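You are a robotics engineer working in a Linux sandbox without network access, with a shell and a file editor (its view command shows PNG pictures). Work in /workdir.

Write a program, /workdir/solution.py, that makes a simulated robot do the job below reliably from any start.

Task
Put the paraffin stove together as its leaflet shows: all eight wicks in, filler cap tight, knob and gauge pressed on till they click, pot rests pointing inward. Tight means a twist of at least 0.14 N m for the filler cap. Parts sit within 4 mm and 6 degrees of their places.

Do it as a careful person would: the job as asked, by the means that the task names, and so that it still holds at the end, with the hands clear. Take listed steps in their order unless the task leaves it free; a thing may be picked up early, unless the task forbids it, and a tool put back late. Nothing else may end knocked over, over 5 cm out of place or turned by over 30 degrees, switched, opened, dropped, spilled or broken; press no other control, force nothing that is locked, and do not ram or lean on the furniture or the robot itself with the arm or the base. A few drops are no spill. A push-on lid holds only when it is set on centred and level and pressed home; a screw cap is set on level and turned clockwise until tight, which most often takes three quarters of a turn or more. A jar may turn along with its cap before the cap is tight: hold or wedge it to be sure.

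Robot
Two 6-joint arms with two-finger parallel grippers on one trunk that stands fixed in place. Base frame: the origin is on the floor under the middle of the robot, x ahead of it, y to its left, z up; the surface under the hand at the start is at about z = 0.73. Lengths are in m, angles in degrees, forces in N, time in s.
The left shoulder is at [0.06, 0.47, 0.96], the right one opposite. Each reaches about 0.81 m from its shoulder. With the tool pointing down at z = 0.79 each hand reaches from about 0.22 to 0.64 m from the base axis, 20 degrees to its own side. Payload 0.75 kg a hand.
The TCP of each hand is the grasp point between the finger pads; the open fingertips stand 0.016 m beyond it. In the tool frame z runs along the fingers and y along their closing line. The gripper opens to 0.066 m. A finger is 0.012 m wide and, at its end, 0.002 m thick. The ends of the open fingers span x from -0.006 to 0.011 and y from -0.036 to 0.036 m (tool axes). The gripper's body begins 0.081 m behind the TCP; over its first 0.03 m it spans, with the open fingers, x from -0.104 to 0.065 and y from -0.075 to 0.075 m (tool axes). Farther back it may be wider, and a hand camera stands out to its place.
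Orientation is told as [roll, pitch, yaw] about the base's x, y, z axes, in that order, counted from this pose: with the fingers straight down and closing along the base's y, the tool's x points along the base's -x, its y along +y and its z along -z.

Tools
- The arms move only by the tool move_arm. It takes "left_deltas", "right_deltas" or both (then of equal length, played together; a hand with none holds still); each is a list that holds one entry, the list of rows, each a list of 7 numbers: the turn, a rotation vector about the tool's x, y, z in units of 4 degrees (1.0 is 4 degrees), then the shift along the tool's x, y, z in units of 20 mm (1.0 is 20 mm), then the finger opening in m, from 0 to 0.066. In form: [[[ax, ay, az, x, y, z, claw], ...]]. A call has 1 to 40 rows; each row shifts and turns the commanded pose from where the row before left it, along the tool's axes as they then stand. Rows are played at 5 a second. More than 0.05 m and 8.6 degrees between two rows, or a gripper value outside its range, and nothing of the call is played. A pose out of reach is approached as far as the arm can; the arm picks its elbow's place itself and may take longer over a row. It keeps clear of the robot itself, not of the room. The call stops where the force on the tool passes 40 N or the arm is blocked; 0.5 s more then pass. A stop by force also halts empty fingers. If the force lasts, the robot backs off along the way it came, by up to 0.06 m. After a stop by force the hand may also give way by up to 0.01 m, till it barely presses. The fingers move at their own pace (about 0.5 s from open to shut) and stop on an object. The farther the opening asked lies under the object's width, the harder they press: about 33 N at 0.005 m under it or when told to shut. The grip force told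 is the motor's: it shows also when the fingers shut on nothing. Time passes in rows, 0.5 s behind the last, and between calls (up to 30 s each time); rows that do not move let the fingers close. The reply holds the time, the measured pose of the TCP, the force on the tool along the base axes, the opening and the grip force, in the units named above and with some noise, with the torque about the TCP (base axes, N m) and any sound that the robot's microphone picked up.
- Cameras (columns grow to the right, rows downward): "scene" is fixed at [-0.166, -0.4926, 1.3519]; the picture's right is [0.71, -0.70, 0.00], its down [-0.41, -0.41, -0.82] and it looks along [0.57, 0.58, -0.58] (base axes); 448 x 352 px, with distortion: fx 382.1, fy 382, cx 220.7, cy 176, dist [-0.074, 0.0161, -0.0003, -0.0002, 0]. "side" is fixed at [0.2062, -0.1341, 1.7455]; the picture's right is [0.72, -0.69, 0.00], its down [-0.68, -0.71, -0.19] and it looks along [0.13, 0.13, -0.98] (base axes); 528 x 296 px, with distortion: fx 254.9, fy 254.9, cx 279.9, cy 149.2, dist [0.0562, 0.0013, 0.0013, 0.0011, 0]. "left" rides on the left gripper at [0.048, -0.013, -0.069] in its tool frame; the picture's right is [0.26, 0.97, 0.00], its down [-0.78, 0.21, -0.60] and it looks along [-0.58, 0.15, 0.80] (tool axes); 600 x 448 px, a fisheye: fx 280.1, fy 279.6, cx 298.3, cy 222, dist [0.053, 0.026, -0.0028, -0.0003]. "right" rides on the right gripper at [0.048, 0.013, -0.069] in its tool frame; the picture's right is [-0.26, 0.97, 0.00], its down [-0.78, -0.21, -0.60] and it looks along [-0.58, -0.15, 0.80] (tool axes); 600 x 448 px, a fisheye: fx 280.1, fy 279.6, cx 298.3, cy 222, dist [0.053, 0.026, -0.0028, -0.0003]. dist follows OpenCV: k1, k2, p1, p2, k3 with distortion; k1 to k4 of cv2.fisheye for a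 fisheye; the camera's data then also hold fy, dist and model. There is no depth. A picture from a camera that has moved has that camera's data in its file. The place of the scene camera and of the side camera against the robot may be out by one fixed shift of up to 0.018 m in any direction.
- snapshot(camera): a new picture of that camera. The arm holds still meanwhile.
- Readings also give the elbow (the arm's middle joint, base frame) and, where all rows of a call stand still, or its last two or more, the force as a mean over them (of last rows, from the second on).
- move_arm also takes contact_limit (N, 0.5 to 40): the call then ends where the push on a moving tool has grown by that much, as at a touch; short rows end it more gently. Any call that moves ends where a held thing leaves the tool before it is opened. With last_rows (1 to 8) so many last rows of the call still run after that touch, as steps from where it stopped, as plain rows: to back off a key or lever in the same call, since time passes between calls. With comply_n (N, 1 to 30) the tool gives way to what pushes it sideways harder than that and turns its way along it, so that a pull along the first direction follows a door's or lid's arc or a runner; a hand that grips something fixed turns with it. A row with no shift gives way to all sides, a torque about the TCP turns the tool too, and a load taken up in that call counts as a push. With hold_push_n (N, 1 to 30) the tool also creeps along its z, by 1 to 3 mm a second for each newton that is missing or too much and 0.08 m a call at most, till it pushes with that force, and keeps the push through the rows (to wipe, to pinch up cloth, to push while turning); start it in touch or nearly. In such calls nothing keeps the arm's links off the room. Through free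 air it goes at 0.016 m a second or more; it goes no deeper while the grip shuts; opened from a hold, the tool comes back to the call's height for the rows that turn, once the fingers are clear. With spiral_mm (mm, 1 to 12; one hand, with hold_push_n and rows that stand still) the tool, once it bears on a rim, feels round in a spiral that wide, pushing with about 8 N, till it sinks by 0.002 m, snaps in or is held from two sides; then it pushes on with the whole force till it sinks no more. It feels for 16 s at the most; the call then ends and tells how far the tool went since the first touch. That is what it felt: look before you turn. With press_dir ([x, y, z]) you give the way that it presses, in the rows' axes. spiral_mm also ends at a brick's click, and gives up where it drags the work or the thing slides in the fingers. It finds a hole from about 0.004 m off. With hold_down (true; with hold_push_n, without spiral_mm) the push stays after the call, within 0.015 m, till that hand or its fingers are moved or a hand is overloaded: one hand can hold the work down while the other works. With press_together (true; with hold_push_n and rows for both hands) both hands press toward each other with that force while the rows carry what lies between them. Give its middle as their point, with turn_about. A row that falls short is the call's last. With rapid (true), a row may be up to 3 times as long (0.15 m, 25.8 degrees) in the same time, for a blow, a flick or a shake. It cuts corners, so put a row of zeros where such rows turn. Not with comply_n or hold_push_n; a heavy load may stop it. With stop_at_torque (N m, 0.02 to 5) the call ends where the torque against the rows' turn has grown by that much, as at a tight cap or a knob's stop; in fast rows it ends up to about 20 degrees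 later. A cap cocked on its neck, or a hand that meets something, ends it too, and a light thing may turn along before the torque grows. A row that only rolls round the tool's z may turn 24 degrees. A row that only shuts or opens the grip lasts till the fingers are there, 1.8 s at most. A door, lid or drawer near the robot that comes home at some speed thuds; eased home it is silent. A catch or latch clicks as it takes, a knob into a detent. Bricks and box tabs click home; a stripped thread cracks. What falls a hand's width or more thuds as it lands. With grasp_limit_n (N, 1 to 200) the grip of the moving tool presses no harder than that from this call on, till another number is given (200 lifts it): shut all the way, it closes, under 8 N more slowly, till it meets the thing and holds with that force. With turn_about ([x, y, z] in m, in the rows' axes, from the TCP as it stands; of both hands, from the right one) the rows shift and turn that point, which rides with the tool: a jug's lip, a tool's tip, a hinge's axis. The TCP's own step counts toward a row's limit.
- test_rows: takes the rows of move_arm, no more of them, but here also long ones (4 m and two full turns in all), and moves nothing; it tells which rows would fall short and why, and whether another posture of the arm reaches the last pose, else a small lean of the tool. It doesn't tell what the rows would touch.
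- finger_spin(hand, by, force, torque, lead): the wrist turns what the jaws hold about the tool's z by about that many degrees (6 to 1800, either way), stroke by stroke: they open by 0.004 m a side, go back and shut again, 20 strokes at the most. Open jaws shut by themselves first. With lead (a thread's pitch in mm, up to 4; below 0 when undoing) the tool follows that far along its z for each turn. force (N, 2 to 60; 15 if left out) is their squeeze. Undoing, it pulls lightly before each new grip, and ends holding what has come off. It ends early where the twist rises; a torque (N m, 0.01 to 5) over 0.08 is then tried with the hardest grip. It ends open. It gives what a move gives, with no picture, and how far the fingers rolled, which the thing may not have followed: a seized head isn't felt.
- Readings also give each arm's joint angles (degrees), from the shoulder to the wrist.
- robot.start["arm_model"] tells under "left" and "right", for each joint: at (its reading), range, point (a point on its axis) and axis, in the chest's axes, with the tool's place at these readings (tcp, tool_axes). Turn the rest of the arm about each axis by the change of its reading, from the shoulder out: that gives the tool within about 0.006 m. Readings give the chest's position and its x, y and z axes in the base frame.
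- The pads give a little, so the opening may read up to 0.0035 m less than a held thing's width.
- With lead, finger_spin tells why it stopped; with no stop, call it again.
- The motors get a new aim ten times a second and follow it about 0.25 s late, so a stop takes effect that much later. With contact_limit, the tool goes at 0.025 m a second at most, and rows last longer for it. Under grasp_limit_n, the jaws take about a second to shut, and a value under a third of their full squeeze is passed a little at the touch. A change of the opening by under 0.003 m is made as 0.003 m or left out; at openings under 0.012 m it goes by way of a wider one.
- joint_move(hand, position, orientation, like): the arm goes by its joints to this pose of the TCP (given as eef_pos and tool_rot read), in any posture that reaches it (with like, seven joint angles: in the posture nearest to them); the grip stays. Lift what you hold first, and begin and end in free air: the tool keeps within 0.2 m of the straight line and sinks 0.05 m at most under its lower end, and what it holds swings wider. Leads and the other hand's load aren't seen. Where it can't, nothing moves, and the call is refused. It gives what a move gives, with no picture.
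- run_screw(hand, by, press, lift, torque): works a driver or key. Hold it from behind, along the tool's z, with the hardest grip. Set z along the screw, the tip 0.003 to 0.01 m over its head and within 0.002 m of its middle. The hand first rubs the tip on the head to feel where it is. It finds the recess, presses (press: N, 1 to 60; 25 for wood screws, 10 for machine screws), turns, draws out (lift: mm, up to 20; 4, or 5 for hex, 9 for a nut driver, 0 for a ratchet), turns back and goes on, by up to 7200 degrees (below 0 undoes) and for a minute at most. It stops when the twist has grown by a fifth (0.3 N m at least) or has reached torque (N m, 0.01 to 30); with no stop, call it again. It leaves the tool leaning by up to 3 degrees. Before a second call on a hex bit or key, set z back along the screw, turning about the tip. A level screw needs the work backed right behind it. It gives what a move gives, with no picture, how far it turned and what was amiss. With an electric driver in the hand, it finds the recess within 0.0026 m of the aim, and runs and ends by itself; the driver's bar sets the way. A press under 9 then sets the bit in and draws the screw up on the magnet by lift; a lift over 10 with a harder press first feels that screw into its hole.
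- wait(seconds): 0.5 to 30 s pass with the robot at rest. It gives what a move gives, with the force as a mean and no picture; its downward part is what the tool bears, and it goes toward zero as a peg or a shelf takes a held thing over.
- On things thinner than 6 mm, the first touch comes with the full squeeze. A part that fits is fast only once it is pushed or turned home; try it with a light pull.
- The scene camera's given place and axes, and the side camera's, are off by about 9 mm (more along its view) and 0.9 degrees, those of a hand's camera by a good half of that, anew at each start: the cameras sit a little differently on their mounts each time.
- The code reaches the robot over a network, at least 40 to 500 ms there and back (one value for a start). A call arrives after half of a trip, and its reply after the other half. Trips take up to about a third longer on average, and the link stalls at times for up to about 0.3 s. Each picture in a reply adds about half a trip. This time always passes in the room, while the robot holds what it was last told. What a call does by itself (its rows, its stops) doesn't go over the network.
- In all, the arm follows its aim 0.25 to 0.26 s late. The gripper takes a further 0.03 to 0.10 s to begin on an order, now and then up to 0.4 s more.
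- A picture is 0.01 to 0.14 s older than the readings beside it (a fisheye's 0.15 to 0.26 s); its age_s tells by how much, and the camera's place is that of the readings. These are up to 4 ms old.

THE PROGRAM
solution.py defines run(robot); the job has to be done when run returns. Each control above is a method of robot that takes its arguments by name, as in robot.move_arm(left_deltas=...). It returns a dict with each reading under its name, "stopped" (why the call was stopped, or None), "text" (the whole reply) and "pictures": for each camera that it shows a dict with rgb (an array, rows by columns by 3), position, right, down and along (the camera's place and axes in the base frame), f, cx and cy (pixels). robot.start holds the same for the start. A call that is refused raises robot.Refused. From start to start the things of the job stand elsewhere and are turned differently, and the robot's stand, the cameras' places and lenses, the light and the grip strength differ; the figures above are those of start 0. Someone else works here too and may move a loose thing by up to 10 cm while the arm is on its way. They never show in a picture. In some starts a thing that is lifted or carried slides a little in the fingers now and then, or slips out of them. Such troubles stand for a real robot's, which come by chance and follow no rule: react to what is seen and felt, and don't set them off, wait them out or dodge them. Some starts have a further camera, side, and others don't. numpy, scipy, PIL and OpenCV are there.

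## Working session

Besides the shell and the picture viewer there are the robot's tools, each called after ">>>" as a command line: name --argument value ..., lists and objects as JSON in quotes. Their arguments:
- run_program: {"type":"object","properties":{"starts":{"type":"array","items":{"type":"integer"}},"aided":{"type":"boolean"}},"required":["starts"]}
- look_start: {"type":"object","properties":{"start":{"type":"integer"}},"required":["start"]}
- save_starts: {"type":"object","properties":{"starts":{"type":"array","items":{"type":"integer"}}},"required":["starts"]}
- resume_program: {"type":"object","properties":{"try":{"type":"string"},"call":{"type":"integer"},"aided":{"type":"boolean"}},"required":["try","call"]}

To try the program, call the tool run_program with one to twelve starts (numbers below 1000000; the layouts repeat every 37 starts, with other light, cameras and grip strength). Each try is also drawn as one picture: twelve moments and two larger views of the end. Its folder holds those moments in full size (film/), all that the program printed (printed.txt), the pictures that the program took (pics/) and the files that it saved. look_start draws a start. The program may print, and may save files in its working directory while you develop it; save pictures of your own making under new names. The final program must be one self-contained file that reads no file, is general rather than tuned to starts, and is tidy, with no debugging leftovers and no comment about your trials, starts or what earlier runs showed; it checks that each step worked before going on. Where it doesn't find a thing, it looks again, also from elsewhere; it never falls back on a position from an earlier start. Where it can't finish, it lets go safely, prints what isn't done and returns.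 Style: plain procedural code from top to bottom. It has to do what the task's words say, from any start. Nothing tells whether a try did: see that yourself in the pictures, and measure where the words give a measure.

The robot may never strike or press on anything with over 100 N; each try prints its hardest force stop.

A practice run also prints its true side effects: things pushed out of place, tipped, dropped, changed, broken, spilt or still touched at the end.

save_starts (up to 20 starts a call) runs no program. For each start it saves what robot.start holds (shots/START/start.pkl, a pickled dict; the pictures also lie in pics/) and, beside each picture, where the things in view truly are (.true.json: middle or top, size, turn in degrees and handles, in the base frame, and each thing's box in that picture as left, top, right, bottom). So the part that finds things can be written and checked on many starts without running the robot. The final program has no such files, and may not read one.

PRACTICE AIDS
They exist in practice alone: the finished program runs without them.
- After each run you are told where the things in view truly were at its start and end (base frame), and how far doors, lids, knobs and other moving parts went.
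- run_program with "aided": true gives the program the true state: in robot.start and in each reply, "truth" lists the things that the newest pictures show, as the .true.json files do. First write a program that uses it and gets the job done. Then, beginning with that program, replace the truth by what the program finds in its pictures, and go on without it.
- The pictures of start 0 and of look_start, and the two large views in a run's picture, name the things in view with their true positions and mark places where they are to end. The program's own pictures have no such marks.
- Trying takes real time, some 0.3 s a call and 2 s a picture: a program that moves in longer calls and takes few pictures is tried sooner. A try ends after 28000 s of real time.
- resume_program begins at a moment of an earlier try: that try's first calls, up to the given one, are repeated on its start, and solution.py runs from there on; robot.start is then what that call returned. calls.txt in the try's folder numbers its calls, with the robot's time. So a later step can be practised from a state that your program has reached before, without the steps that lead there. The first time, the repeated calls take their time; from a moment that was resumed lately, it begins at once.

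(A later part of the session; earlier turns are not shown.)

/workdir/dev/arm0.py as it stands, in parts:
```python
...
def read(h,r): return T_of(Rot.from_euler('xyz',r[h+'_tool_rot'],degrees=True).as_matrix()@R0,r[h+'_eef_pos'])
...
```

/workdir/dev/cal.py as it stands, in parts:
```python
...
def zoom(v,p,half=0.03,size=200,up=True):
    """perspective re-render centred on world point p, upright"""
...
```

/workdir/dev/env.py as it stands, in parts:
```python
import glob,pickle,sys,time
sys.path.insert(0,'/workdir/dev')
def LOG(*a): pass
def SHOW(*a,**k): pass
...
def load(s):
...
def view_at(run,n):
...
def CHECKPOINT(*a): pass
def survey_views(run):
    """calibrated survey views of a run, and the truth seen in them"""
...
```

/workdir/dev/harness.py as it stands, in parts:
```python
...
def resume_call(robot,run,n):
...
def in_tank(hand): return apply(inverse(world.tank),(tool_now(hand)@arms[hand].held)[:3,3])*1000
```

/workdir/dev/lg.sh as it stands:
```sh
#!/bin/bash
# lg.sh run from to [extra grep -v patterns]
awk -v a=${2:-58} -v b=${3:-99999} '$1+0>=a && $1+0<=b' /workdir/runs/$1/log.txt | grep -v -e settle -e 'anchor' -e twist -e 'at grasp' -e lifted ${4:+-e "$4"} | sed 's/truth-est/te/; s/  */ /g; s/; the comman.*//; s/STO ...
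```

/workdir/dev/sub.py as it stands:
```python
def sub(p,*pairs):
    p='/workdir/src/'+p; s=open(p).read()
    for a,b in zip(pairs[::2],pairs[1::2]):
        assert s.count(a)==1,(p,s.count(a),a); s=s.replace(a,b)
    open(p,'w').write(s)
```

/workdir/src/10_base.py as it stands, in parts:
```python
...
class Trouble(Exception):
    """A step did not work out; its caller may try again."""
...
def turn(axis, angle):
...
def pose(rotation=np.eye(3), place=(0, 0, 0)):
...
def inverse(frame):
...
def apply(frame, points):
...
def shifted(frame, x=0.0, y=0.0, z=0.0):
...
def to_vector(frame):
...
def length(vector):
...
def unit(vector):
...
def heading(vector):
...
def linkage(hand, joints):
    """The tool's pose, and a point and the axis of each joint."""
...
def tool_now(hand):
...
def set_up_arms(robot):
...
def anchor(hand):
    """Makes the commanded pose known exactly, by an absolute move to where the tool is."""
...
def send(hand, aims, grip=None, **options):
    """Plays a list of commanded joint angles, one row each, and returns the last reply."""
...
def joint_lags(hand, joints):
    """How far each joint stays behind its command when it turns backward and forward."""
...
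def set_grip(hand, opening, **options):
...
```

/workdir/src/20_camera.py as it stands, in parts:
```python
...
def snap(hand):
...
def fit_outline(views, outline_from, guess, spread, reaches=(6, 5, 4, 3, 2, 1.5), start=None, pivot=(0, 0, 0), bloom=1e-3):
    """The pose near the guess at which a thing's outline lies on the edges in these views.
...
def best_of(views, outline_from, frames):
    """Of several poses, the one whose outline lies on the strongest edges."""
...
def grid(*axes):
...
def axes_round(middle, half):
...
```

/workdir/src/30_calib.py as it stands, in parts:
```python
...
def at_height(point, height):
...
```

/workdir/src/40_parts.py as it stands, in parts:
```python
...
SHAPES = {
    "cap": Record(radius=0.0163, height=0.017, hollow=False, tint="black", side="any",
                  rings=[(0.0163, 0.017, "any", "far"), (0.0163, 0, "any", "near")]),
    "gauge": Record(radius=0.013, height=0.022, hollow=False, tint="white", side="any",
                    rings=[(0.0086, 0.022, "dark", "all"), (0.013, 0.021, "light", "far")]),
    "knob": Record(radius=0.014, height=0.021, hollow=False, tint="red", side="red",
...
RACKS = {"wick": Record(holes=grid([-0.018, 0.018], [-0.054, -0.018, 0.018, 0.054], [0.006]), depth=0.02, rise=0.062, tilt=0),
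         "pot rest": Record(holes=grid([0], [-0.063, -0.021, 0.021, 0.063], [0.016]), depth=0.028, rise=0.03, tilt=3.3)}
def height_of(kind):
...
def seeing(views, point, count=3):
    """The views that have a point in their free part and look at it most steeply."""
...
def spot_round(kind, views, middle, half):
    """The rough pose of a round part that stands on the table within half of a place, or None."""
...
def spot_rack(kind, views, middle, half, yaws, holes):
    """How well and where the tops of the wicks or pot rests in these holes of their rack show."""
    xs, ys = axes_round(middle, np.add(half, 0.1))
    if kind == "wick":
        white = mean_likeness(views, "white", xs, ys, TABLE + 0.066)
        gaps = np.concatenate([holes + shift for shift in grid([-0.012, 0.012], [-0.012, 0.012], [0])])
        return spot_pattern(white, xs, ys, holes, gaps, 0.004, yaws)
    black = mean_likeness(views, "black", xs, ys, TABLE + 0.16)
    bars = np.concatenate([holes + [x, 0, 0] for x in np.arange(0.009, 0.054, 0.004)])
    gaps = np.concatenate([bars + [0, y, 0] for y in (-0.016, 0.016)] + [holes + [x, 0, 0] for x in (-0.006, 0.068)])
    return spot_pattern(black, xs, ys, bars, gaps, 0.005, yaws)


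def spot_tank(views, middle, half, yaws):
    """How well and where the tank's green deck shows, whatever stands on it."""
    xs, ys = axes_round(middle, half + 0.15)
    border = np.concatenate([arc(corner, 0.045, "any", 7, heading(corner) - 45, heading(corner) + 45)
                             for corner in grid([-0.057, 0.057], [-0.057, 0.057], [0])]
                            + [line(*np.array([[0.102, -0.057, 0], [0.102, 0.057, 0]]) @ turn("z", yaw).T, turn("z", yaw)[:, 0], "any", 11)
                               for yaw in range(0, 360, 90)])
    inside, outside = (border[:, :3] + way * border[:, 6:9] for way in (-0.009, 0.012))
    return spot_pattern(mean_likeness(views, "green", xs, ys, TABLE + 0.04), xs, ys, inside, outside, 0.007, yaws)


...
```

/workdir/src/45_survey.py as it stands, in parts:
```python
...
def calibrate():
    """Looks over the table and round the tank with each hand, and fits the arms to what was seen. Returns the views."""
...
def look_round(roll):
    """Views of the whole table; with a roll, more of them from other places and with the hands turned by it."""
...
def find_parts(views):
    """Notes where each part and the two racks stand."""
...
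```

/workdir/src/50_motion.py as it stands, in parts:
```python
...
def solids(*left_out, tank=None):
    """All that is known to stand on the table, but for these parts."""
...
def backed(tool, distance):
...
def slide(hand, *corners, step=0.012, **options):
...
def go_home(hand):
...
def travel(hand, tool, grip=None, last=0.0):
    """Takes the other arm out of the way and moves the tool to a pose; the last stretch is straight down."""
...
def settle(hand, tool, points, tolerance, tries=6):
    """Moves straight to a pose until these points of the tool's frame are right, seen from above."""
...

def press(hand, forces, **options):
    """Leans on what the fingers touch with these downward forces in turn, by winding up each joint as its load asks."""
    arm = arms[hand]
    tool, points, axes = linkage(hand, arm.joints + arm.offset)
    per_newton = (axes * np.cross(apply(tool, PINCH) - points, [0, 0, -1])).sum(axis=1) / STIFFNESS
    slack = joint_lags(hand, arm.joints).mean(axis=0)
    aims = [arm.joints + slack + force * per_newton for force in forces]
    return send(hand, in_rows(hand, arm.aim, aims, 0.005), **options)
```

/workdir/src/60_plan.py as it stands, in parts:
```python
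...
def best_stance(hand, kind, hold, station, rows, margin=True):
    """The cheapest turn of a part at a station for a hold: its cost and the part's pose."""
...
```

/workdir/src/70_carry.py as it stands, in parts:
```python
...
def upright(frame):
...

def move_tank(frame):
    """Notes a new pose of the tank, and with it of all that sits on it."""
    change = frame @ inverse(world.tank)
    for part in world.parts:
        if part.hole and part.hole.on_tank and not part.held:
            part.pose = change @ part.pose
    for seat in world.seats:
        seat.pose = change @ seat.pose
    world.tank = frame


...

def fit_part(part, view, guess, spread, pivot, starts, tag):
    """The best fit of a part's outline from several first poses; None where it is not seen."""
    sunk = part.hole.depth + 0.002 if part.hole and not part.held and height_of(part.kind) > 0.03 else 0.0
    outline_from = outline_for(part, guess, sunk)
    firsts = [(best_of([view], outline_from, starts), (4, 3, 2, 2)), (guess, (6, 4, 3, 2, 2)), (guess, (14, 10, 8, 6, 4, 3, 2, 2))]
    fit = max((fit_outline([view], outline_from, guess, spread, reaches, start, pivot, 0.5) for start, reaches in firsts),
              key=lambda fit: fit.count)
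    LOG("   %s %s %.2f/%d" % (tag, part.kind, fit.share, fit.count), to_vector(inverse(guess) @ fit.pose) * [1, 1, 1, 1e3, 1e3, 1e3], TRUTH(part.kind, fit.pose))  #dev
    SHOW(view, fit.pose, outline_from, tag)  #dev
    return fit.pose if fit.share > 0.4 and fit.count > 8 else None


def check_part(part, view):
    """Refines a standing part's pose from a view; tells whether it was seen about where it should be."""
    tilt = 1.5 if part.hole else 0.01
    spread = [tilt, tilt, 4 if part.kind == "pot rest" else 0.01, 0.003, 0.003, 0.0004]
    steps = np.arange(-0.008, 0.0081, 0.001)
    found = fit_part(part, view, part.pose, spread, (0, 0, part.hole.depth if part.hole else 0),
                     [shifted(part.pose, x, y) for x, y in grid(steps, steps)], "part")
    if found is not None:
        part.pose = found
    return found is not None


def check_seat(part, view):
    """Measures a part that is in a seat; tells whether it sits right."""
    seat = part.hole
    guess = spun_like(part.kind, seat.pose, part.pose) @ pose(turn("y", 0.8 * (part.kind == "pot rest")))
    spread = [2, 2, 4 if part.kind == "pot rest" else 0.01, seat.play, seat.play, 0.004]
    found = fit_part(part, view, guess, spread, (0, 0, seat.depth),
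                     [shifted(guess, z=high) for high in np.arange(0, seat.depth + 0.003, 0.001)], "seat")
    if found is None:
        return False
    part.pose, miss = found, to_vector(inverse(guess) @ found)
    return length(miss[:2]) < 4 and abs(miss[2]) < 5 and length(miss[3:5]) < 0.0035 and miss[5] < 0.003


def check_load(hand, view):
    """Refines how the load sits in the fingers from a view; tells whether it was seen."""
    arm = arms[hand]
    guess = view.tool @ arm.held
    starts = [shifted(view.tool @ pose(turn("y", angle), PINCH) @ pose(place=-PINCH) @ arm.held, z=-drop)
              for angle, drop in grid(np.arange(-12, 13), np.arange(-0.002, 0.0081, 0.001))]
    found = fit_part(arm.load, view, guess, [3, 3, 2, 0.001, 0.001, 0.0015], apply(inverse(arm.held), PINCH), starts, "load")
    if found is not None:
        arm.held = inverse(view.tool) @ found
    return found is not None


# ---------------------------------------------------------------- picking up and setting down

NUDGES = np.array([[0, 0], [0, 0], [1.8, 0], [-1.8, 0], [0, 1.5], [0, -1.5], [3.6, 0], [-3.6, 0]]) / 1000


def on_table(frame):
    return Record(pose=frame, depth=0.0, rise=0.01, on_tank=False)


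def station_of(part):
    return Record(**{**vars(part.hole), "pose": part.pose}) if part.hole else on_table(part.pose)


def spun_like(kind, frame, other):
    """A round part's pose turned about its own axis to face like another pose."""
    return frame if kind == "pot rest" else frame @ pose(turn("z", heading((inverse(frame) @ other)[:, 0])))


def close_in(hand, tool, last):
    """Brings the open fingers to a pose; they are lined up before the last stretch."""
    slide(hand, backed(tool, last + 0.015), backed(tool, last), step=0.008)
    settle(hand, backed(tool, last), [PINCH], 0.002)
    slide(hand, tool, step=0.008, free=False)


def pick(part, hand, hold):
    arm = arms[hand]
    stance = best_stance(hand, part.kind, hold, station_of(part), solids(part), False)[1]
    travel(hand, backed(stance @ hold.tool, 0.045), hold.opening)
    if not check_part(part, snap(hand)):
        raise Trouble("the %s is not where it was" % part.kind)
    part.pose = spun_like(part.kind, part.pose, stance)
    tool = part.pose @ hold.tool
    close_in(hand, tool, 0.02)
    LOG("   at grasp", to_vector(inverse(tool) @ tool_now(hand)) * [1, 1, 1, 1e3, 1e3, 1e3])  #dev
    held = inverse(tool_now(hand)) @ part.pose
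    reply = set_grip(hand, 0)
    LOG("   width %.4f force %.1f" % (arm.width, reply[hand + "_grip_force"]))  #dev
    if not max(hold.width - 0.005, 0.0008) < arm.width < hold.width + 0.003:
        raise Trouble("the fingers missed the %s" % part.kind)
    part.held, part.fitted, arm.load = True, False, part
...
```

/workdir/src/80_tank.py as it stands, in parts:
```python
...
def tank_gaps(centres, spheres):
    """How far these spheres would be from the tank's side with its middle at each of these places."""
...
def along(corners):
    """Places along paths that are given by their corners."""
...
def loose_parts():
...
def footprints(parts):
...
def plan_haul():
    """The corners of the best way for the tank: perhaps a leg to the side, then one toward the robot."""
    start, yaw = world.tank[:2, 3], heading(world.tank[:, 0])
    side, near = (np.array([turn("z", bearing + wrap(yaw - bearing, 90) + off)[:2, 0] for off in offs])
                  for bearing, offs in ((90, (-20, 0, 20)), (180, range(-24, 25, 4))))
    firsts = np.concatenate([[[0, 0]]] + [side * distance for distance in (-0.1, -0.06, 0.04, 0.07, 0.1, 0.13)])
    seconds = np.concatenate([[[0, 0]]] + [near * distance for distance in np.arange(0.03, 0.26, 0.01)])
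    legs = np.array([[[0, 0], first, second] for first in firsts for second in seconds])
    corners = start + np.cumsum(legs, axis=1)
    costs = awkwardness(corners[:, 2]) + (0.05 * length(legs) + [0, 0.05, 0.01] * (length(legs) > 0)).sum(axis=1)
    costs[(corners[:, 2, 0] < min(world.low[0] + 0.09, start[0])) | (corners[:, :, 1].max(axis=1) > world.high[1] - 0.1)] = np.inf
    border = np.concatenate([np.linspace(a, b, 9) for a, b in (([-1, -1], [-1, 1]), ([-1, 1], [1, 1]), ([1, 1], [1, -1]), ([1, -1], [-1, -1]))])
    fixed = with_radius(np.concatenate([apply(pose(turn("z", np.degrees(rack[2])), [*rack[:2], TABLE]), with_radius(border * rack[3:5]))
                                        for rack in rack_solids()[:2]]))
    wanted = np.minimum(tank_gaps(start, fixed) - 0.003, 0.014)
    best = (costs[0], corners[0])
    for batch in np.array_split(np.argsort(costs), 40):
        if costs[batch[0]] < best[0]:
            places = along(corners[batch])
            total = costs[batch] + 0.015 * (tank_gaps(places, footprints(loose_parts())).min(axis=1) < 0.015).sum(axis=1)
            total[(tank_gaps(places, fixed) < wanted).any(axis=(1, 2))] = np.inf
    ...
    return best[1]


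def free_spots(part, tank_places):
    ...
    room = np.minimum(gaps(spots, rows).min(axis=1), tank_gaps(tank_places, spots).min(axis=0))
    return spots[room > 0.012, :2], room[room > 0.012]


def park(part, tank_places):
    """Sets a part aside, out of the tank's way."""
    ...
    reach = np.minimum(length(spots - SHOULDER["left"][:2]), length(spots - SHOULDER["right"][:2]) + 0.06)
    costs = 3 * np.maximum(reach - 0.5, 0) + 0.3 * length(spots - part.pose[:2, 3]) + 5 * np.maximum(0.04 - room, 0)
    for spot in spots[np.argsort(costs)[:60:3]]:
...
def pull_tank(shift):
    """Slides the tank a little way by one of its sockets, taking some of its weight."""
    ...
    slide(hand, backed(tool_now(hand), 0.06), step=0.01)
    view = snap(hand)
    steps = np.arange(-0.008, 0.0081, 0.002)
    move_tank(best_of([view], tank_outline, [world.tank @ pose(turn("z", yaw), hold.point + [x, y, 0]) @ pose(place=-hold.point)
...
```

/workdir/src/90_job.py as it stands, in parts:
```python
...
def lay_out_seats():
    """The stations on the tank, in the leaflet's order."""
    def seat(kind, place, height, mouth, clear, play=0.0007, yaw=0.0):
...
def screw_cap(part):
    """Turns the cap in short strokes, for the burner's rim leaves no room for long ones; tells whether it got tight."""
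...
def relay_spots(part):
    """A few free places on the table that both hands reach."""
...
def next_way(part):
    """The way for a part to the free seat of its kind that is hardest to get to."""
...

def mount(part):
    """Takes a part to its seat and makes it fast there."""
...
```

```bash
cd /workdir; cat > /tmp/e1.py <<'EOF'
import sys; sys.path.insert(0,'/workdir/dev')
from sub import sub
s=open('/workdir/src/70_carry.py').read()
a=s.index('def move_tank'); b=s.index('def fit_part')
s=s[:a]+'''def move_along(holes, change):
    """Notes that these holes have moved, with what stands in them."""
    for hole in holes:
        hole.pose = change @ hole.pose
        for part in world.parts:
            if part.hole is hole and not part.held:
                part.pose = change @ part.pose


def move_tank(frame):
    move_along(world.seats, frame @ inverse(world.tank))
    world.tank = frame


def move_rack(kind, frame):
    move_along([hole for hole in world.holes if hole.kind == kind], frame @ inverse(world.racks[kind]))
    world.racks[kind] = frame


def check_tank(view, pivot=(0, 0, 0)):
    """Refines the tank's pose from a view; tells whether it was seen about where it should be, or turned about a pivot."""
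    spread = [0.01, 0.01, 1.5, 0.003, 0.003, 0.0003]
    fit = fit_outline([view], stove_outline, world.tank, spread)
    if fit.share < 0.65:
        steps = np.arange(-0.012, 0.0121, 0.002)
        start = best_of([view], stove_outline, [world.tank @ pose(turn("z", yaw), np.add(pivot, [x, y, 0])) @ inverse(pose(place=pivot))
                                                for yaw, x, y in grid(np.arange(-12, 13, 2), steps, steps)])
        fit = max(fit, fit_outline([view], stove_outline, start, spread), key=lambda fit: fit.count)
    LOG("   tank %.2f/%d" % (fit.share, fit.count), to_vector(inverse(world.tank) @ fit.pose)[2:] * [1, 1e3, 1e3, 1e3])  #dev
    SHOW(view, fit.pose, stove_outline, "tank")  #dev
    if fit.share < 0.5 or fit.count < 25:
        return False
    move_tank(upright(fit.pose))
    return True


'''+s[b:]
a=s.index('def check_part'); b=s.index('def check_seat')
s=s[:a]+'''def check_part(part, view):
    """Refines a standing part's pose from a view; tells whether it was seen about where it should be."""
    hole = part.hole
    if hole and hole.on_tank:
        check_tank(view)
        return check_seat(part, view) is not None
    tilt = 1.5 if hole else 0.01
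    spread = [tilt, tilt, 4 if part.kind == "pot rest" else 0.01, 0.003, 0.003, 0.0004]
    steps = np.arange(-0.012, 0.0121, 0.001)
    found = fit_part(part, view, part.pose, spread, (0, 0, hole.depth if hole else 0),
                     [shifted(part.pose, x, y) for x, y in grid(steps, steps)], "part")
    if found is None:
        return False
    if hole:
        move_rack(part.kind, shifted(world.racks[part.kind], *(apply(found - part.pose, [0, 0, hole.depth]))[:2]))
    part.pose = found
    return True


'''+s[b:]
a=s.index('# ---------------------------------------------------------------- picking up')
s=s[:a]+'''# ---------------------------------------------------------------- picking up and setting down

NUDGES = np.array([[0, 0], [0, 0], [2, 0], [-2, 0]]) / 1000


def on_table(frame):
    return Record(pose=frame, depth=0.0, rise=0.01, on_tank=False)


def station_of(part):
    return Record(**{**vars(part.hole), "pose": part.pose}) if part.hole else on_table(part.pose)


def spun_like(kind, frame, other):
    """A round part's pose turned about its own axis to face like another pose."""
    return frame if kind == "pot rest" else frame @ pose(turn("z", heading((inverse(frame) @ other)[:, 0])))


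def close_in(hand, tool, last):
    """Brings the open fingers to a pose; they are lined up before the last stretch."""
    slide(hand, backed(tool, last + 0.015), backed(tool, last), step=0.008)
    settle(hand, backed(tool, last), [PINCH], 0.002)
    slide(hand, tool, step=0.008, free=False)


def gripping(hand):
    """Whether the fingers stand as far apart as the hold on their load asks."""
    arm = arms[hand]
    return max(arm.hold.width - 0.005, 0.0006) < arm.width < arm.hold.width + 0.003


def stance_at(hand, kind, hold, station, rows):
    """How to turn a part at a station for a hold, with room to spare if that can be had."""
    for margin in (True, False):
        stance = best_stance(hand, kind, hold, station, rows, margin)[1]
        if stance is not None:
            return stance
    raise Trouble("the %s hand does not get at the %s's place" % (hand, kind))


def pick(part, hand, hold):
    arm = arms[hand]
    stance = stance_at(hand, part.kind, hold, station_of(part), solids(part))
    travel(hand, backed(stance @ hold.tool, 0.045), hold.opening)
    if not check_part(part, snap(hand)):
        raise Trouble("the %s is not where it was" % part.kind)
    part.pose = spun_like(part.kind, part.pose, stance)
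    tool = part.pose @ hold.tool
    close_in(hand, tool, 0.02)
    LOG("   at grasp", to_vector(inverse(tool) @ tool_now(hand)) * [1, 1, 1, 1e3, 1e3, 1e3])  #dev
    held = inverse(tool_now(hand)) @ part.pose
    arm.hold, arm.held = hold, shifted(held, y=-apply(held, hold.point)[1])
    set_grip(hand, 0)
    LOG("   width %.4f" % arm.width)  #dev
    if not gripping(hand):
        raise Trouble("the fingers missed the %s" % part.kind)
    part.held, part.fitted, arm.load = True, False, part
    slide(hand, shifted(tool_now(hand), z=station_of(part).rise + 0.015), step=0.01)
    LOG("   lifted, width %.4f" % arm.width)  #dev


def line_up(hand, station, stance, nudge):
    """Looks at the load and the tank and brings the load right over a station's mouth; returns the tool's pose at the seat."""
    arm = arms[hand]
    slide(hand, shifted(stance @ inverse(arm.held), z=station.rise + 0.007))
    view = snap(hand)
    if not (check_load(hand, view) or gripping(hand)):
        raise Trouble("the %s is not in the hand" % arm.load.kind)
    if station.on_tank and not check_tank(view) and arm.load.kind not in ("outer sleeve", "heat shield"):
        raise Trouble("the tank is not where it was")
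    tool = spun_like(arm.load.kind, station.pose, stance) @ inverse(arm.held)
    tool = shifted(tool, *turn("z", heading(tool[:, 1]) - 90)[:2, :2] @ nudge)
    slide(hand, shifted(tool, z=station.rise + 0.01), shifted(tool, z=station.depth + 0.004), step=0.006)
    settle(hand, shifted(tool, z=station.depth + 0.004), [arm.held[:3, 3]], 0.0007 if station.depth else 0.003)
    return tool


def work_in(hand, tool):
    """Goes down to a pose in short steps until it is there or sticks; tells by how much the tool stays above it."""
    before, high = np.inf, tool_now(hand)[2, 3] - tool[2, 3]
    while 0.001 < high < before - 0.006:
        slide(hand, shifted(tool, z=max(high - 0.012, -0.002)), step=0.004, free=False)
        before, high = high, tool_now(hand)[2, 3] - tool[2, 3]
        LOG("   in: high %.1f" % (high * 1000), (apply(tool_now(hand), arms[hand].held[:3, 3]) - apply(tool, arms[hand].held[:3, 3]))[:2] * 1000, arms[hand].force)  #dev
    return high


def feel_in(hand, tool, force):
    """Feels round for the hole under the load and pushes the load into it; tells by how much the tool stays above a pose."""
    down = linkage(hand, arms[hand].aim)[0][:3, :3].T @ [0, 0, -1]
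    if not send(hand, [arms[hand].aim] * 3, hold_push_n=force, spiral_mm=4, press_dir=down.tolist())["stopped"]:
        anchor(hand)
    LOG("   felt", (tool_now(hand) - tool)[:3, 3] * 1000, arms[hand].force)  #dev
    return tool_now(hand)[2, 3] - tool[2, 3]


def press_on(hand, clicks):
    """Presses the load ever harder until one more click is heard."""
    for force in range(14, 60, 7):
        if world.clicks > clicks or press(hand, [force] * 3)["stopped"]:
            break
        LOG("   press", force, arms[hand].force, in_tank(hand))  #dev
    press(hand, [0, 0, 0])


def let_go(hand, station):
    arm = arms[hand]
    part = arm.load
    set_grip(hand, arm.hold.opening)
    part.pose = spun_like(part.kind, station.pose, tool_now(hand) @ arm.held)
    part.hole, part.held, arm.load = station if station.depth else None, False, None
    slide(hand, backed(tool_now(hand), 0.045), step=0.01)


def put(hand, station):
    """Sets the load into a station; tells whether it is seen, or heard, to sit right there."""
    arm = arms[hand]
    part, clicks = arm.load, world.clicks
    snaps, inside = station.on_tank and part.kind in ("gauge", "knob"), max(station.depth - 0.003, 0.004)
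    stance = stance_at(hand, part.kind, Record(tool=inverse(arm.held), opening=arm.hold.opening), station, solids())
    travel(hand, shifted(stance @ inverse(arm.held), z=station.rise + 0.015), last=0.015)
    for nudge in NUDGES:
        tool = line_up(hand, station, stance, nudge)
        if not snaps and (work_in(hand, tool) < inside or not station.depth):
            break
        if feel_in(hand, tool, SNAP_PUSH if snaps else 8) < inside or world.clicks > clicks:
            break
    else:
        slide(hand, shifted(tool_now(hand), z=station.rise - station.depth + 0.015))
        raise Trouble("the %s does not go in" % part.kind)
    if snaps:
        press_on(hand, clicks)
    let_go(hand, station)
    view = snap(hand)
    if not station.on_tank:
        return check_part(part, view)
    check_tank(view)
    seated = check_seat(part, view)
    return world.clicks > clicks if snaps else bool(seated)


def hop(part, way):
    """Takes a part over the first stretch of its way; tells whether it sits right there."""
    LOG("hop", part.kind, way.hand, "cost %.1f" % way.cost, way.hold.point, "lean %.0f" % np.degrees(np.arccos(-way.hold.tool[2, 2])), "from", part.pose[:2, 3], "to", way.station.pose[:2, 3], "goal", way.goal.pose[:2, 3])  #dev
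    part.mishaps.append((way.hand, way.number))
    pick(part, way.hand, way.hold)
    right = put(way.hand, way.station)
    if right:
        part.mishaps.pop()
    return right
'''
s=s.replace('NUDGES = np','SNAP_PUSH = 12\nNUDGES = np')
open('/workdir/src/70_carry.py','w').write(s)
sub('70_carry.py','''    """Measures a part that is in a seat; tells whether it sits right."""''','''    """Measures a part that is in a seat; tells whether it sits right, and None where it is not seen."""''',
'''    if found is None:
        return False
    part.pose, miss''','''    if found is None:
        return None
    part.pose, miss''',
'fit.pose if fit.share > 0.4 and','fit.pose if fit.share > 0.5 and',
'grid(np.arange(-12, 13), np.arange(-0.002, 0.0081, 0.001))','grid(np.arange(-24, 25), np.arange(-0.003, 0.0121, 0.001))')
s=open('/workdir/src/80_tank.py').read()
a=s.index('    view = snap(hand)\n    steps')
s=s[:a]+'''    if not check_tank(snap(hand), at_height(hold.point, 0)):
        raise Trouble("the tank is not where it was slid to")


def bring_tank():
    """Does the next thing toward having the tank within good reach; tells whether it is there."""
    corners = plan_haul()
    LOG("haul", corners.ravel())  #dev
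    shifts = [shift for shift in np.diff(corners, axis=0) if length(shift) > 0]
    if not shifts:
        return True
    places = along(corners[None])[0]
    in_the_way = [part for part in loose_parts() if tank_gaps(places, footprints([part])).min() < 0.018]
    if in_the_way:
        park(max(in_the_way, key=lambda part: SHAPES[part.kind].radius), places)
    else:
        pull_tank(shifts[0] / np.ceil(length(shifts[0]) / 0.085))
    return False
'''
s=s.replace('.min(axis=1) < 0.015).sum','.min(axis=1) < 0.018).sum').replace('room > 0.012','room > 0.024')
s=s.replace('costs = 3 * np.maximum(reach - 0.5, 0) + 0.3 * length(spots - part.pose[:2, 3]) + 5 * np.maximum(0.04 - room, 0)','costs = 2 * np.maximum(reach - 0.5, 0) + 0.2 * length(spots - part.pose[:2, 3]) + 6 * np.maximum(0.05 - room, 0)')
open('/workdir/src/80_tank.py','w').write(s)
s=open('/workdir/src/90_job.py').read()
a=s.index('def mount')
s=s[:a]+'''def make_room(part):
    """Sets aside a loose part that keeps the hands from another one."""
    for other in sorted(loose_parts(), key=lambda other: length(other.pose[:3, 3] - part.pose[:3, 3])):
        if other is not part:
            other.held = True
            helps = next_way(part).cost < np.inf
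            other.held = False
            if helps:
                return park(other, np.array([world.tank[:2, 3], part.pose[:2, 3]]))
    raise Trouble("no hand can take the %s to its place" % part.kind)


def mount(part):
    """Does the next thing toward having a part fast in its seat; tells whether it is."""
    if part.kind == "cap" and part.fitted:
        part.fitted = screw_cap(part)
        return part.fitted
    if not part.fitted:
        way = next_way(part)
        if way.cost == np.inf:
            make_room(part)
        else:
            part.fitted = hop(part, way) and way.station is way.goal
    return part.fitted and part.kind != "cap"


def clear_hand(hand):
    """After a mishap: puts back what a hand still holds and takes the hand out of the way."""
    arm = arms[hand]
    anchor(hand)
    part = arm.load
    if part and gripping(hand):
        slide(hand, shifted(tool_now(hand), z=0.02), free=False)
        put(hand, part.hole if part.hole and not part.hole.on_tank else on_table(spot_for(part)))
    elif part:
        part.held, part.hole, arm.load = False, None, None
    if tool_now(hand)[2, 3] < 0.97:
        set_grip(hand, max(arm.grip, arm.width + 0.009))
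        slide(hand, backed(tool_now(hand), 0.03), free=False)
    go_home(hand)


def spot_for(part):
    return upright(part.pose) if part.hole is None else relay_spots(part)[0].pose


def find_again(views):
    """Notes anew where the tank, the racks and the parts that are not yet fitted stand."""
    match, frame = spot_tank(views, *WORKSPACE, heading(world.tank[:, 0]) + np.arange(-45, 46, 3))
    LOG("again: tank %.2f" % match, to_vector(inverse(world.tank) @ frame)[2:5] * [1, 1e3, 1e3])  #dev
    if match < 0.2:
        raise Trouble("the tank is not in sight")
    move_tank(frame)
    check_tank(seeing(views, apply(frame, [0, 0, RIM]))[0])
    for kind, rack in world.racks.items():
        holes = [part.hole.place for part in world.parts if part.kind == kind and part.hole and not part.hole.on_tank]
        if holes:
            swing = 30 if len(holes) > 1 else 0
            match, frame = spot_rack(kind, views, rack[:3, 3], 0.12, heading(rack[:, 0]) + np.arange(-swing, swing + 1, 3), np.array(holes))
            LOG("again: %s %.2f" % (kind, match), to_vector(inverse(rack) @ frame)[2:5] * [1, 1e3, 1e3])  #dev
            if match > 0.2:
                move_rack(kind, frame)
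    for part in world.parts:
        if not part.fitted and part.hole and part.hole.on_tank:
            if all(check_seat(part, view) is None for view in seeing(views, apply(part.pose, [0, 0, height_of(part.kind)]))):
                part.hole = None
        if not part.fitted and part.hole is None:
            frame = None if part.kind in RACKS else spot_round(part.kind, views, *WORKSPACE)
            if frame is None:
                raise Trouble("the %s is not in sight" % part.kind)
            LOG("again:", part.kind, (frame - part.pose)[:2, 3] * 1000)  #dev
            part.pose = frame


def persist(step, *arguments):
    """Repeats a step until it tells that it is done; after a mishap the hands are cleared and all is looked for again."""
    mishaps, upset = 0, False
    for _ in range(20):
        try:
            if upset:
                for hand in HANDS:
                    clear_hand(hand)
                find_again(look_round([0, 90, -90, 45][(mishaps - 1) % 4]))
            upset = False
            if step(*arguments):
                return
        except (Trouble, world.robot.Refused) as trouble:
            LOG("TROUBLE", trouble)  #dev
            CHECKPOINT("trouble")  #dev
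            mishaps, upset = mishaps + 1, True
            if mishaps > MISHAPS:
                raise
    raise Trouble("a step keeps failing")


def survey():
    """Calibrates the arms and finds all the parts, looking again from elsewhere where that fails."""
    for roll in (90, -90, 45):
        try:
            views = calibrate()
            try:
                return find_parts(views)
            except Trouble as trouble:
                LOG("TROUBLE", trouble)  #dev
                return find_parts(look_round(roll))
        except Trouble as trouble:
            LOG("TROUBLE", trouble)  #dev
            last = trouble
    raise last


MISHAPS = 2


def assemble():
    survey()
    lay_out_seats()
    CHECKPOINT("surveyed")  #dev
    persist(bring_tank)
    for kind in dict.fromkeys(seat.kind for seat in world.seats):
        for part in sorted([part for part in world.parts if part.kind == kind], key=lambda part: length(part.pose[:3, 3] - SHOULDER["right"])):
            CHECKPOINT(kind)  #dev
            persist(mount, part)
'''
open('/workdir/src/90_job.py','w').write(s)
sub('40_parts.py','xs, ys = axes_round(middle, half + 0.15)','xs, ys = axes_round(middle, np.add(half, 0.1))')
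EOF
python3 /tmp/e1.py; cat > dev/main_all.py <<'EOF'
def main(robot):
    set_up_arms(robot); assemble()
    for hand in HANDS: go_home(hand)
EOF
cat > dev/main.py <<'EOF'
def main(robot):
    run,n={0:('030_start0',225),7:('030_start7',221)}[START]
    resume_call(robot,run,n); world.clicks=0; world.racks={}; hand=[h for h in HANDS if arms[h].load][0]; tool=tool_now(hand); LOG(in_tank(hand))
    feel_in(hand,tool,26); LOG(in_tank(hand),world.clicks); press_on(hand,0); LOG(in_tank(hand),world.clicks)
    set_grip(hand,0.04); slide(hand,backed(tool_now(hand),0.045)); check_tank(snap(hand))
EOF
sed -n '221,226p' runs/030_start0/calls.txt; awk '$1>=219 && $1<=226' runs/030_start0/log.txt | cut -c1-90
```

```text
221 497.0 s move_arm
222 498.9 s move_arm
223 500.6 s move_arm
224 502.5 s move_arm
225 504.2 s move_arm
226 517.8 s move_arm
 219    load gauge 0.70/21 [ 0.251  0.747 -0.103 -0.291  0.467 -0.169] 
 219    tank 0.83/100 [-0.076 -0.009  0.104 -0.145]
 220    settle 0 [-1.7 -1.5 -4.7]
 221    settle 1 [3.3 4.8 8.9]
 222    settle 2 [-0.8 -0.1 -1. ]
 223    settle 3 [2.1 2.4 6.5]
 224    settle 4 [1.2 3.2 2. ]
 225    settle 5 [0.223 0.368 0.502]
 226    !!  STOP stopped in row 3 (right hand): it sank and bears again, or is held from t
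```

>>> resume_program --try "030_start0" --call 225

```text
start 0: the program ran to its end; ended at 526 s after 6 calls; force stops 0; side effects: none; picture: runs/031_start0/film.png
truly, at the start (base frame, m): stove tank middle [0.543, -0.045, 0.78], turned -81.0 degrees; stove wick middle [0.316, -0.146, 0.767], turned -22.0 degrees; stove wick middle [0.349, -0.16, 0.767], turned -22.0 degrees; stove wick middle [0.302, -0.179, 0.767], turned -22.0 degrees; stove wick middle [0.335, -0.193, 0.767], turned -22.0 degrees; stove wick middle [0.288, -0.212, 0.767], turned -22.0 degrees; stove wick middle [0.322, -0.226, 0.767], turned -22.0 degrees; stove wick middle [0.275, -0.246, 0.767], turned -22.0 degrees; stove wick middle [0.308, -0.259, 0.767], turned -22.0 degrees; inner sleeve middle [0.288, 0.235, 0.767], turned -102.0 degrees; outer sleeve middle [0.408, 0.17, 0.764], turned 109.0 degrees; heat shield middle [0.574, 0.218, 0.774], turned -134.0 degrees; flame spreader middle [0.288, 0.158, 0.743], turned -2.0 degrees; pot rest middle [0.498, -0.266, 0.819], turned -75.0 degrees; pot rest middle [0.539, -0.255, 0.819], turned -75.0 degrees; pot rest middle [0.579, -0.243, 0.819], turned -75.0 degrees
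truly, at the end (base frame, m): stove tank middle [0.356, -0.011, 0.78], turned -102.0 degrees; stove wick middle [0.316, -0.146, 0.767], turned -22.0 degrees; stove wick middle [0.349, -0.16, 0.767], turned -22.0 degrees; stove wick middle [0.302, -0.179, 0.767], turned -22.0 degrees; stove wick middle [0.335, -0.193, 0.767], turned -22.0 degrees; stove wick middle [0.288, -0.212, 0.767], turned -22.0 degrees; stove wick middle [0.322, -0.226, 0.767], turned -22.0 degrees; stove wick middle [0.275, -0.246, 0.767], turned -22.0 degrees; stove wick middle [0.308, -0.259, 0.767], turned -22.0 degrees; inner sleeve middle [0.288, 0.235, 0.767], turned -102.0 degrees; outer sleeve middle [0.403, 0.186, 0.764], turned 109.0 degrees; heat shield middle [0.574, 0.218, 0.774], turned -134.0 degrees; flame spreader middle [0.288, 0.158, 0.743], turned -2.0 degrees; pot rest middle [0.409, -0.217, 0.735], turned 36.0 degrees; pot rest middle [0.543, -0.252, 0.819], turned -76.0 degrees; pot rest middle [0.584, -0.241, 0.819], turned -76.0 degrees
calls 231 clock 525.2 cpu 0
```

>>> resume_program --try "030_start7" --call 221

```text
start 7: the program ran to its end; ended at 599 s after 13 calls; force stops 1, the hardest at 40 N; side effects: none; picture: runs/032_start7/film.png
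truly, at the start (base frame, m): stove tank middle [0.533, 0.001, 0.78], turned -93.0 degrees; stove wick middle [0.313, -0.135, 0.767], turned 17.0 degrees; stove wick middle [0.347, -0.124, 0.767], turned 17.0 degrees; stove wick middle [0.323, -0.169, 0.767], turned 17.0 degrees; stove wick middle [0.358, -0.159, 0.767], turned 17.0 degrees; stove wick middle [0.334, -0.204, 0.767], turned 17.0 degrees; stove wick middle [0.368, -0.193, 0.767], turned 17.0 degrees; stove wick middle [0.345, -0.238, 0.767], turned 17.0 degrees; stove wick middle [0.379, -0.228, 0.767], turned 17.0 degrees; inner sleeve middle [0.422, 0.161, 0.767], turned 3.0 degrees; outer sleeve middle [0.421, 0.258, 0.764], turned -15.0 degrees; heat shield middle [0.572, 0.196, 0.774], turned -78.0 degrees; flame spreader middle [0.292, 0.203, 0.743], turned -3.0 degrees; pot rest middle [0.504, -0.207, 0.819], turned -90.0 degrees; pot rest middle [0.546, -0.207, 0.819], turned -90.0 degrees; pot rest middle [0.588, -0.207, 0.819], turned -90.0 degrees
truly, at the end (base frame, m): stove tank middle [0.365, 0.029, 0.78], turned -89.0 degrees; stove wick middle [0.313, -0.135, 0.767], turned 17.0 degrees; stove wick middle [0.347, -0.124, 0.767], turned 17.0 degrees; stove wick middle [0.323, -0.169, 0.767], turned 17.0 degrees; stove wick middle [0.358, -0.159, 0.767], turned 17.0 degrees; stove wick middle [0.334, -0.204, 0.767], turned 17.0 degrees; stove wick middle [0.368, -0.193, 0.767], turned 17.0 degrees; stove wick middle [0.345, -0.238, 0.767], turned 17.0 degrees; stove wick middle [0.379, -0.228, 0.767], turned 17.0 degrees; inner sleeve middle [0.422, 0.161, 0.767], turned 3.0 degrees; outer sleeve middle [0.421, 0.258, 0.764], turned -15.0 degrees; heat shield middle [0.572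, 0.196, 0.774], turned -78.0 degrees; flame spreader middle [0.292, 0.203, 0.743], turned -3.0 degrees; pot rest middle [0.504, -0.207, 0.819], turned -90.0 degrees; pot rest middle [0.546, -0.207, 0.819], turned -90.0 degrees; pot rest middle [0.588, -0.207, 0.819], turned -90.0 degrees
calls 234 clock 598.6 cpu 0
```

```bash
cd /workdir; dev/lg.sh 031_start0; dev/lg.sh 032_start7; grep -A30 'spiral' runs/032_start7/texts.txt | grep -v -e '^right' -e '^chest' | head -16 | cut -c1-400;  grep -A40 'spiral' runs/031_start0/texts.txt | grep -i -e spiral -e felt -e sank -e touch| head -4 | cut -c1-400
```

```text
 225 [67.6 68.1 72.5]
 226 !! heard: snap  3 (right hand): it sank and bears again, or is held from two sides
 227 felt [ -0.7 0.1 -19.6] [ 0.6 -0.6 7.2]
 227 [66.9 68.1 52.9] 1
 228 [68.6 67.2 52.7] 1
 231 tank 0.84/129 [-0.281 0.463 0.686 0.077]
 221 [-68.3 -67.3 71.6]
 222 !!  3 (left hand): it sank and bears again, or is held from two sides
 223 felt [ 7.8 -10. -11.2] [-0.5 0.8 8.9]
 223 [-57. -59.1 60.2] 0
 224 press 14 [ 4.5 -5.8 11.4] [-57. -59.2 60.3]
 225 press 21 [ 6.7 -9.4 13.6] [-57. -59.3 60.3]
 226 press 28 [ 6.8 -10.7 17.8] [-56.9 -59.2 60.2]
 227 press 35 [ 7.4 -10.4 25.6] [-56.7 -59.1 59.4]
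 228 press 42 [ 8.1 -12.3 33.5] [-56.7 -59.3 58.7]
 229 !!  3 (left hand): the force on the tool passed its limit at 40 N (the readings are from after the stop)
 231 [-56.4 -59.2 58.1] 0
 234 tank 0.71/144 [-0.073 -0.18 -0.332 -0.616]
# 222 move_arm {'hold_push_n': 26, 'spiral_mm': 4, 'press_dir': [0.04609571601290041, -0.03275252086957594, 0.9983999485887136]} clock: 579.5
left_eef_pos: [0.3052, 0.0786, 0.8118]
left_tool_rot: [1.6, -2.8, -61.4]
left_wrist_force: [-2.1, 1.2, 5.1]
left_mean force: [-0.01, 1.6, 11.21]
left_ft_torque: [-0.15, -0.26, 0.04]
left_grip_width: 0.0269
left_grip_force: 33.0
left_joint angles: [58.6, 31.5, 0.0, 93.9, -1.8, 51.9, -1.8]
left_elbow: [0.1679, 0.2929, 1.1848]
left joints allow a turn about the tool's z of: [170.0, -170.0]
the left tool went since the first touch: [0.0031, -0.0031, -0.0065]
stopped in row 3 (left hand): it sank and bears again, or is held from two sides; the commanded pose is now the measured one
# 223 joint_move {'hand': 'left', 'position': [0.3052, 0.07860000000000009, 0.8117999999999999], 'orientation': [1.6000000000000085, -2.800000000000004, -61.4], 'like': [58.566153100606684, 31.310877101512304, 0.0, 94.05620610018553, -1.8582667338882561, 51.77196229208529, -1.68124937036349]} clock: 580.6
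left_eef_pos: [0.3051, 0.0787, 0.8118]
left_tool_rot: [1.6, -2.8, -61.4]
# 226 move_arm {'hold_push_n': 26, 'spiral_mm': 4, 'press_dir': [0.019511117196348918, 0.021665487418473788, 0.9995748711130499]} clock: 517.4
the right tool went since the first touch: [-0.0043, -0.0037, -0.0149]
stopped in row 3 (right hand): it sank and bears again, or is held from two sides; the commanded pose is now the measured one
```

```bash
cd /workdir; python3 - <<'EOF'
exec(open('/workdir/dev/cal.py').read())
o=[]
for run,n in (('030_start7',219),('032_start7',234),('030_start7',205)):
    fs=sorted(glob.glob('/workdir/runs/%s/views/*.pkl'%run)); n=min((int(f[-8:-4]) for f in fs),key=lambda k:abs(k-n)); v=view_at(run,n); print(n)
    o.append(zoom(v,apply(world.tank,KNOB_SPINDLE-[0,0,0.002]),0.028,330))
V=survey_views('030_start7'); p=apply(world.tank,KNOB_SPINDLE-[0,0,0.004]); W=sorted(seeing(V,p),key=lambda v:-tilt(v,p)/length(v.camera[:3,3]-p))
o.append(zoom(W[0],p,0.028,330))
cv2.imwrite('/workdir/v/m.jpg',np.hstack(o))
EOF
```

```text
219
234
201
```

View /workdir/v/m.jpg

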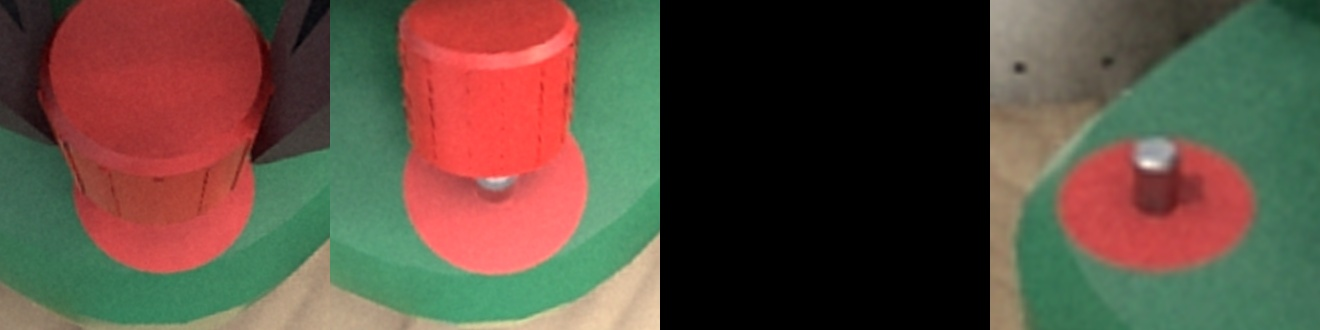

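```bash
cd /workdir; cat > /tmp/e1.py <<'EOF'
import sys; sys.path.insert(0,'/workdir/dev')
from sub import sub
sub('50_motion.py','''def press(hand, forces, **options):
    """Leans on what the fingers touch with these downward forces in turn, by winding up each joint as its load asks."""
    arm = arms[hand]
    tool, points, axes = linkage(hand, arm.joints + arm.offset)
    per_newton = (axes * np.cross(apply(tool, PINCH) - points, [0, 0, -1])).sum(axis=1) / STIFFNESS
    slack = joint_lags(hand, arm.joints).mean(axis=0)
    aims = [arm.joints + slack + force * per_newton for force in forces]
''','''def wind_up(hand):
    """By how much each joint's command must lead it for the fingers to push straight down with one newton."""
    tool, points, axes = linkage(hand, arms[hand].joints + arms[hand].offset)
    return (axes * np.cross(apply(tool, PINCH) - points, [0, 0, -1])).sum(axis=1) / STIFFNESS


def press(hand, forces, **options):
    """Leans on what the fingers touch with these downward forces in turn."""
    arm = arms[hand]
    slack = joint_lags(hand, arm.joints).mean(axis=0)
    aims = [arm.joints + slack + force * wind_up(hand) for force in forces]
''')
sub('70_carry.py','''def feel_in(hand, tool, force):''','''def feel_in(hand, tool, force, mix=0.7):''',
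'''    down = linkage(hand, arms[hand].aim)[0][:3, :3].T @ [0, 0, -1]
    if not send(hand, [arms[hand].aim] * 3, hold_push_n=force, spiral_mm=4, press_dir=down.tolist())["stopped"]:
''','''    aim = arms[hand].aim
    before, after = linkage(hand, aim)[0], linkage(hand, aim + wind_up(hand))[0]
    way = before[:3, :3].T @ unit(mix * unit((after - before)[:3, 3]) + [0, 0, mix - 1])
    if not send(hand, [aim] * 3, hold_push_n=force, spiral_mm=4, press_dir=way.tolist())["stopped"]:
''')
EOF
python3 /tmp/e1.py; cat > dev/main.py <<'EOF'
def main(robot):
    run,n={0:('030_start0',225),7:('030_start7',221)}[START]
    resume_call(robot,run,n); world.clicks=0; world.racks={}; hand=[h for h in HANDS if arms[h].load][0]; arm=arms[hand]
    arm.hold=Record(width=0.027,opening=0.04); st=[s for s in world.seats if s.kind==arm.load.kind][0]; stance=spun_like('knob',st.pose,tool_now(hand)@arm.held)
    rng=np.random.default_rng(1); rad=unit((st.pose[:3,3]-SHOULDER[hand])*[1,1,0]); tan=np.cross([0,0,1],rad)
    f=lambda tool: np.array([rad,tan,[0,0,1]])@(apply(tool_now(hand)-tool,arm.held[:3,3]))*1000
    for k in range(15):
        if k%3==0: nudge=rng.normal(0,0.0007,2)
        mix=[0,0.7,1.0][k%3]; t0=_clock[0]
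        tool=line_up(hand,st,stance,nudge); a=f(tool)
        slide(hand,shifted(tool,z=st.depth-0.002),step=0.003,free=False); b=f(tool)
        feel_in(hand,tool,8,mix); LOG('RES',mix,nudge*1000,a,b,f(tool),'%.0fs'%(_clock[0]-t0))
        if world.clicks: break
EOF
```

```text
(no output)
```

>>> resume_program --try "030_start7" --call 221

```text
start 7: the program ran to its end; ended at 957 s after 112 calls; force stops 0; side effects: ps knob is still touched; picture: runs/033_start7/film.png
truly, at the start (base frame, m): stove tank middle [0.533, 0.001, 0.78], turned -93.0 degrees; stove wick middle [0.313, -0.135, 0.767], turned 17.0 degrees; stove wick middle [0.347, -0.124, 0.767], turned 17.0 degrees; stove wick middle [0.323, -0.169, 0.767], turned 17.0 degrees; stove wick middle [0.358, -0.159, 0.767], turned 17.0 degrees; stove wick middle [0.334, -0.204, 0.767], turned 17.0 degrees; stove wick middle [0.368, -0.193, 0.767], turned 17.0 degrees; stove wick middle [0.345, -0.238, 0.767], turned 17.0 degrees; stove wick middle [0.379, -0.228, 0.767], turned 17.0 degrees; inner sleeve middle [0.422, 0.161, 0.767], turned 3.0 degrees; outer sleeve middle [0.421, 0.258, 0.764], turned -15.0 degrees; heat shield middle [0.572, 0.196, 0.774], turned -78.0 degrees; flame spreader middle [0.292, 0.203, 0.743], turned -3.0 degrees; pot rest middle [0.504, -0.207, 0.819], turned -90.0 degrees; pot rest middle [0.546, -0.207, 0.819], turned -90.0 degrees; pot rest middle [0.588, -0.207, 0.819], turned -90.0 degrees
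truly, at the end (base frame, m): stove tank middle [0.338, 0.041, 0.78], turned -97.0 degrees; stove wick middle [0.313, -0.135, 0.767], turned 17.0 degrees; stove wick middle [0.347, -0.124, 0.767], turned 17.0 degrees; stove wick middle [0.323, -0.169, 0.767], turned 17.0 degrees; stove wick middle [0.358, -0.159, 0.767], turned 17.0 degrees; stove wick middle [0.334, -0.204, 0.767], turned 17.0 degrees; stove wick middle [0.368, -0.193, 0.767], turned 17.0 degrees; stove wick middle [0.345, -0.238, 0.767], turned 17.0 degrees; stove wick middle [0.379, -0.228, 0.767], turned 17.0 degrees; inner sleeve middle [0.422, 0.161, 0.767], turned 3.0 degrees; outer sleeve middle [0.421, 0.258, 0.764], turned -15.0 degrees; heat shield middle [0.572, 0.196, 0.774], turned -78.0 degrees; flame spreader middle [0.292, 0.203, 0.743], turned -3.0 degrees; pot rest middle [0.504, -0.207, 0.819], turned -90.0 degrees; pot rest middle [0.546, -0.207, 0.819], turned -90.0 degrees; pot rest middle [0.588, -0.207, 0.819], turned -90.0 degrees
calls 333 clock 956.4 cpu 5
```

>>> resume_program --try "030_start0" --call 225

```text
start 0: the program ran to its end; ended at 771 s after 90 calls; force stops 0; side effects: ps gauge is still touched; picture: runs/034_start0/film.png
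truly, at the start (base frame, m): stove tank middle [0.543, -0.045, 0.78], turned -81.0 degrees; stove wick middle [0.316, -0.146, 0.767], turned -22.0 degrees; stove wick middle [0.349, -0.16, 0.767], turned -22.0 degrees; stove wick middle [0.302, -0.179, 0.767], turned -22.0 degrees; stove wick middle [0.335, -0.193, 0.767], turned -22.0 degrees; stove wick middle [0.288, -0.212, 0.767], turned -22.0 degrees; stove wick middle [0.322, -0.226, 0.767], turned -22.0 degrees; stove wick middle [0.275, -0.246, 0.767], turned -22.0 degrees; stove wick middle [0.308, -0.259, 0.767], turned -22.0 degrees; inner sleeve middle [0.288, 0.235, 0.767], turned -102.0 degrees; outer sleeve middle [0.408, 0.17, 0.764], turned 109.0 degrees; heat shield middle [0.574, 0.218, 0.774], turned -134.0 degrees; flame spreader middle [0.288, 0.158, 0.743], turned -2.0 degrees; pot rest middle [0.498, -0.266, 0.819], turned -75.0 degrees; pot rest middle [0.539, -0.255, 0.819], turned -75.0 degrees; pot rest middle [0.579, -0.243, 0.819], turned -75.0 degrees
truly, at the end (base frame, m): stove tank middle [0.371, -0.016, 0.78], turned -111.0 degrees; stove wick middle [0.316, -0.146, 0.767], turned -22.0 degrees; stove wick middle [0.349, -0.16, 0.767], turned -22.0 degrees; stove wick middle [0.302, -0.179, 0.767], turned -22.0 degrees; stove wick middle [0.335, -0.193, 0.767], turned -22.0 degrees; stove wick middle [0.288, -0.212, 0.767], turned -22.0 degrees; stove wick middle [0.322, -0.226, 0.767], turned -22.0 degrees; stove wick middle [0.275, -0.246, 0.767], turned -22.0 degrees; stove wick middle [0.308, -0.259, 0.767], turned -22.0 degrees; inner sleeve middle [0.288, 0.235, 0.767], turned -102.0 degrees; outer sleeve middle [0.403, 0.186, 0.764], turned 109.0 degrees; heat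 shield middle [0.574, 0.218, 0.774], turned -134.0 degrees; flame spreader middle [0.288, 0.158, 0.743], turned -2.0 degrees; pot rest middle [0.409, -0.217, 0.735], turned 36.0 degrees; pot rest middle [0.543, -0.252, 0.819], turned -76.0 degrees; pot rest middle [0.584, -0.241, 0.819], turned -76.0 degrees
EXC Trouble('the tank is not where it was')
calls 315 clock 770.4 cpu 4
```

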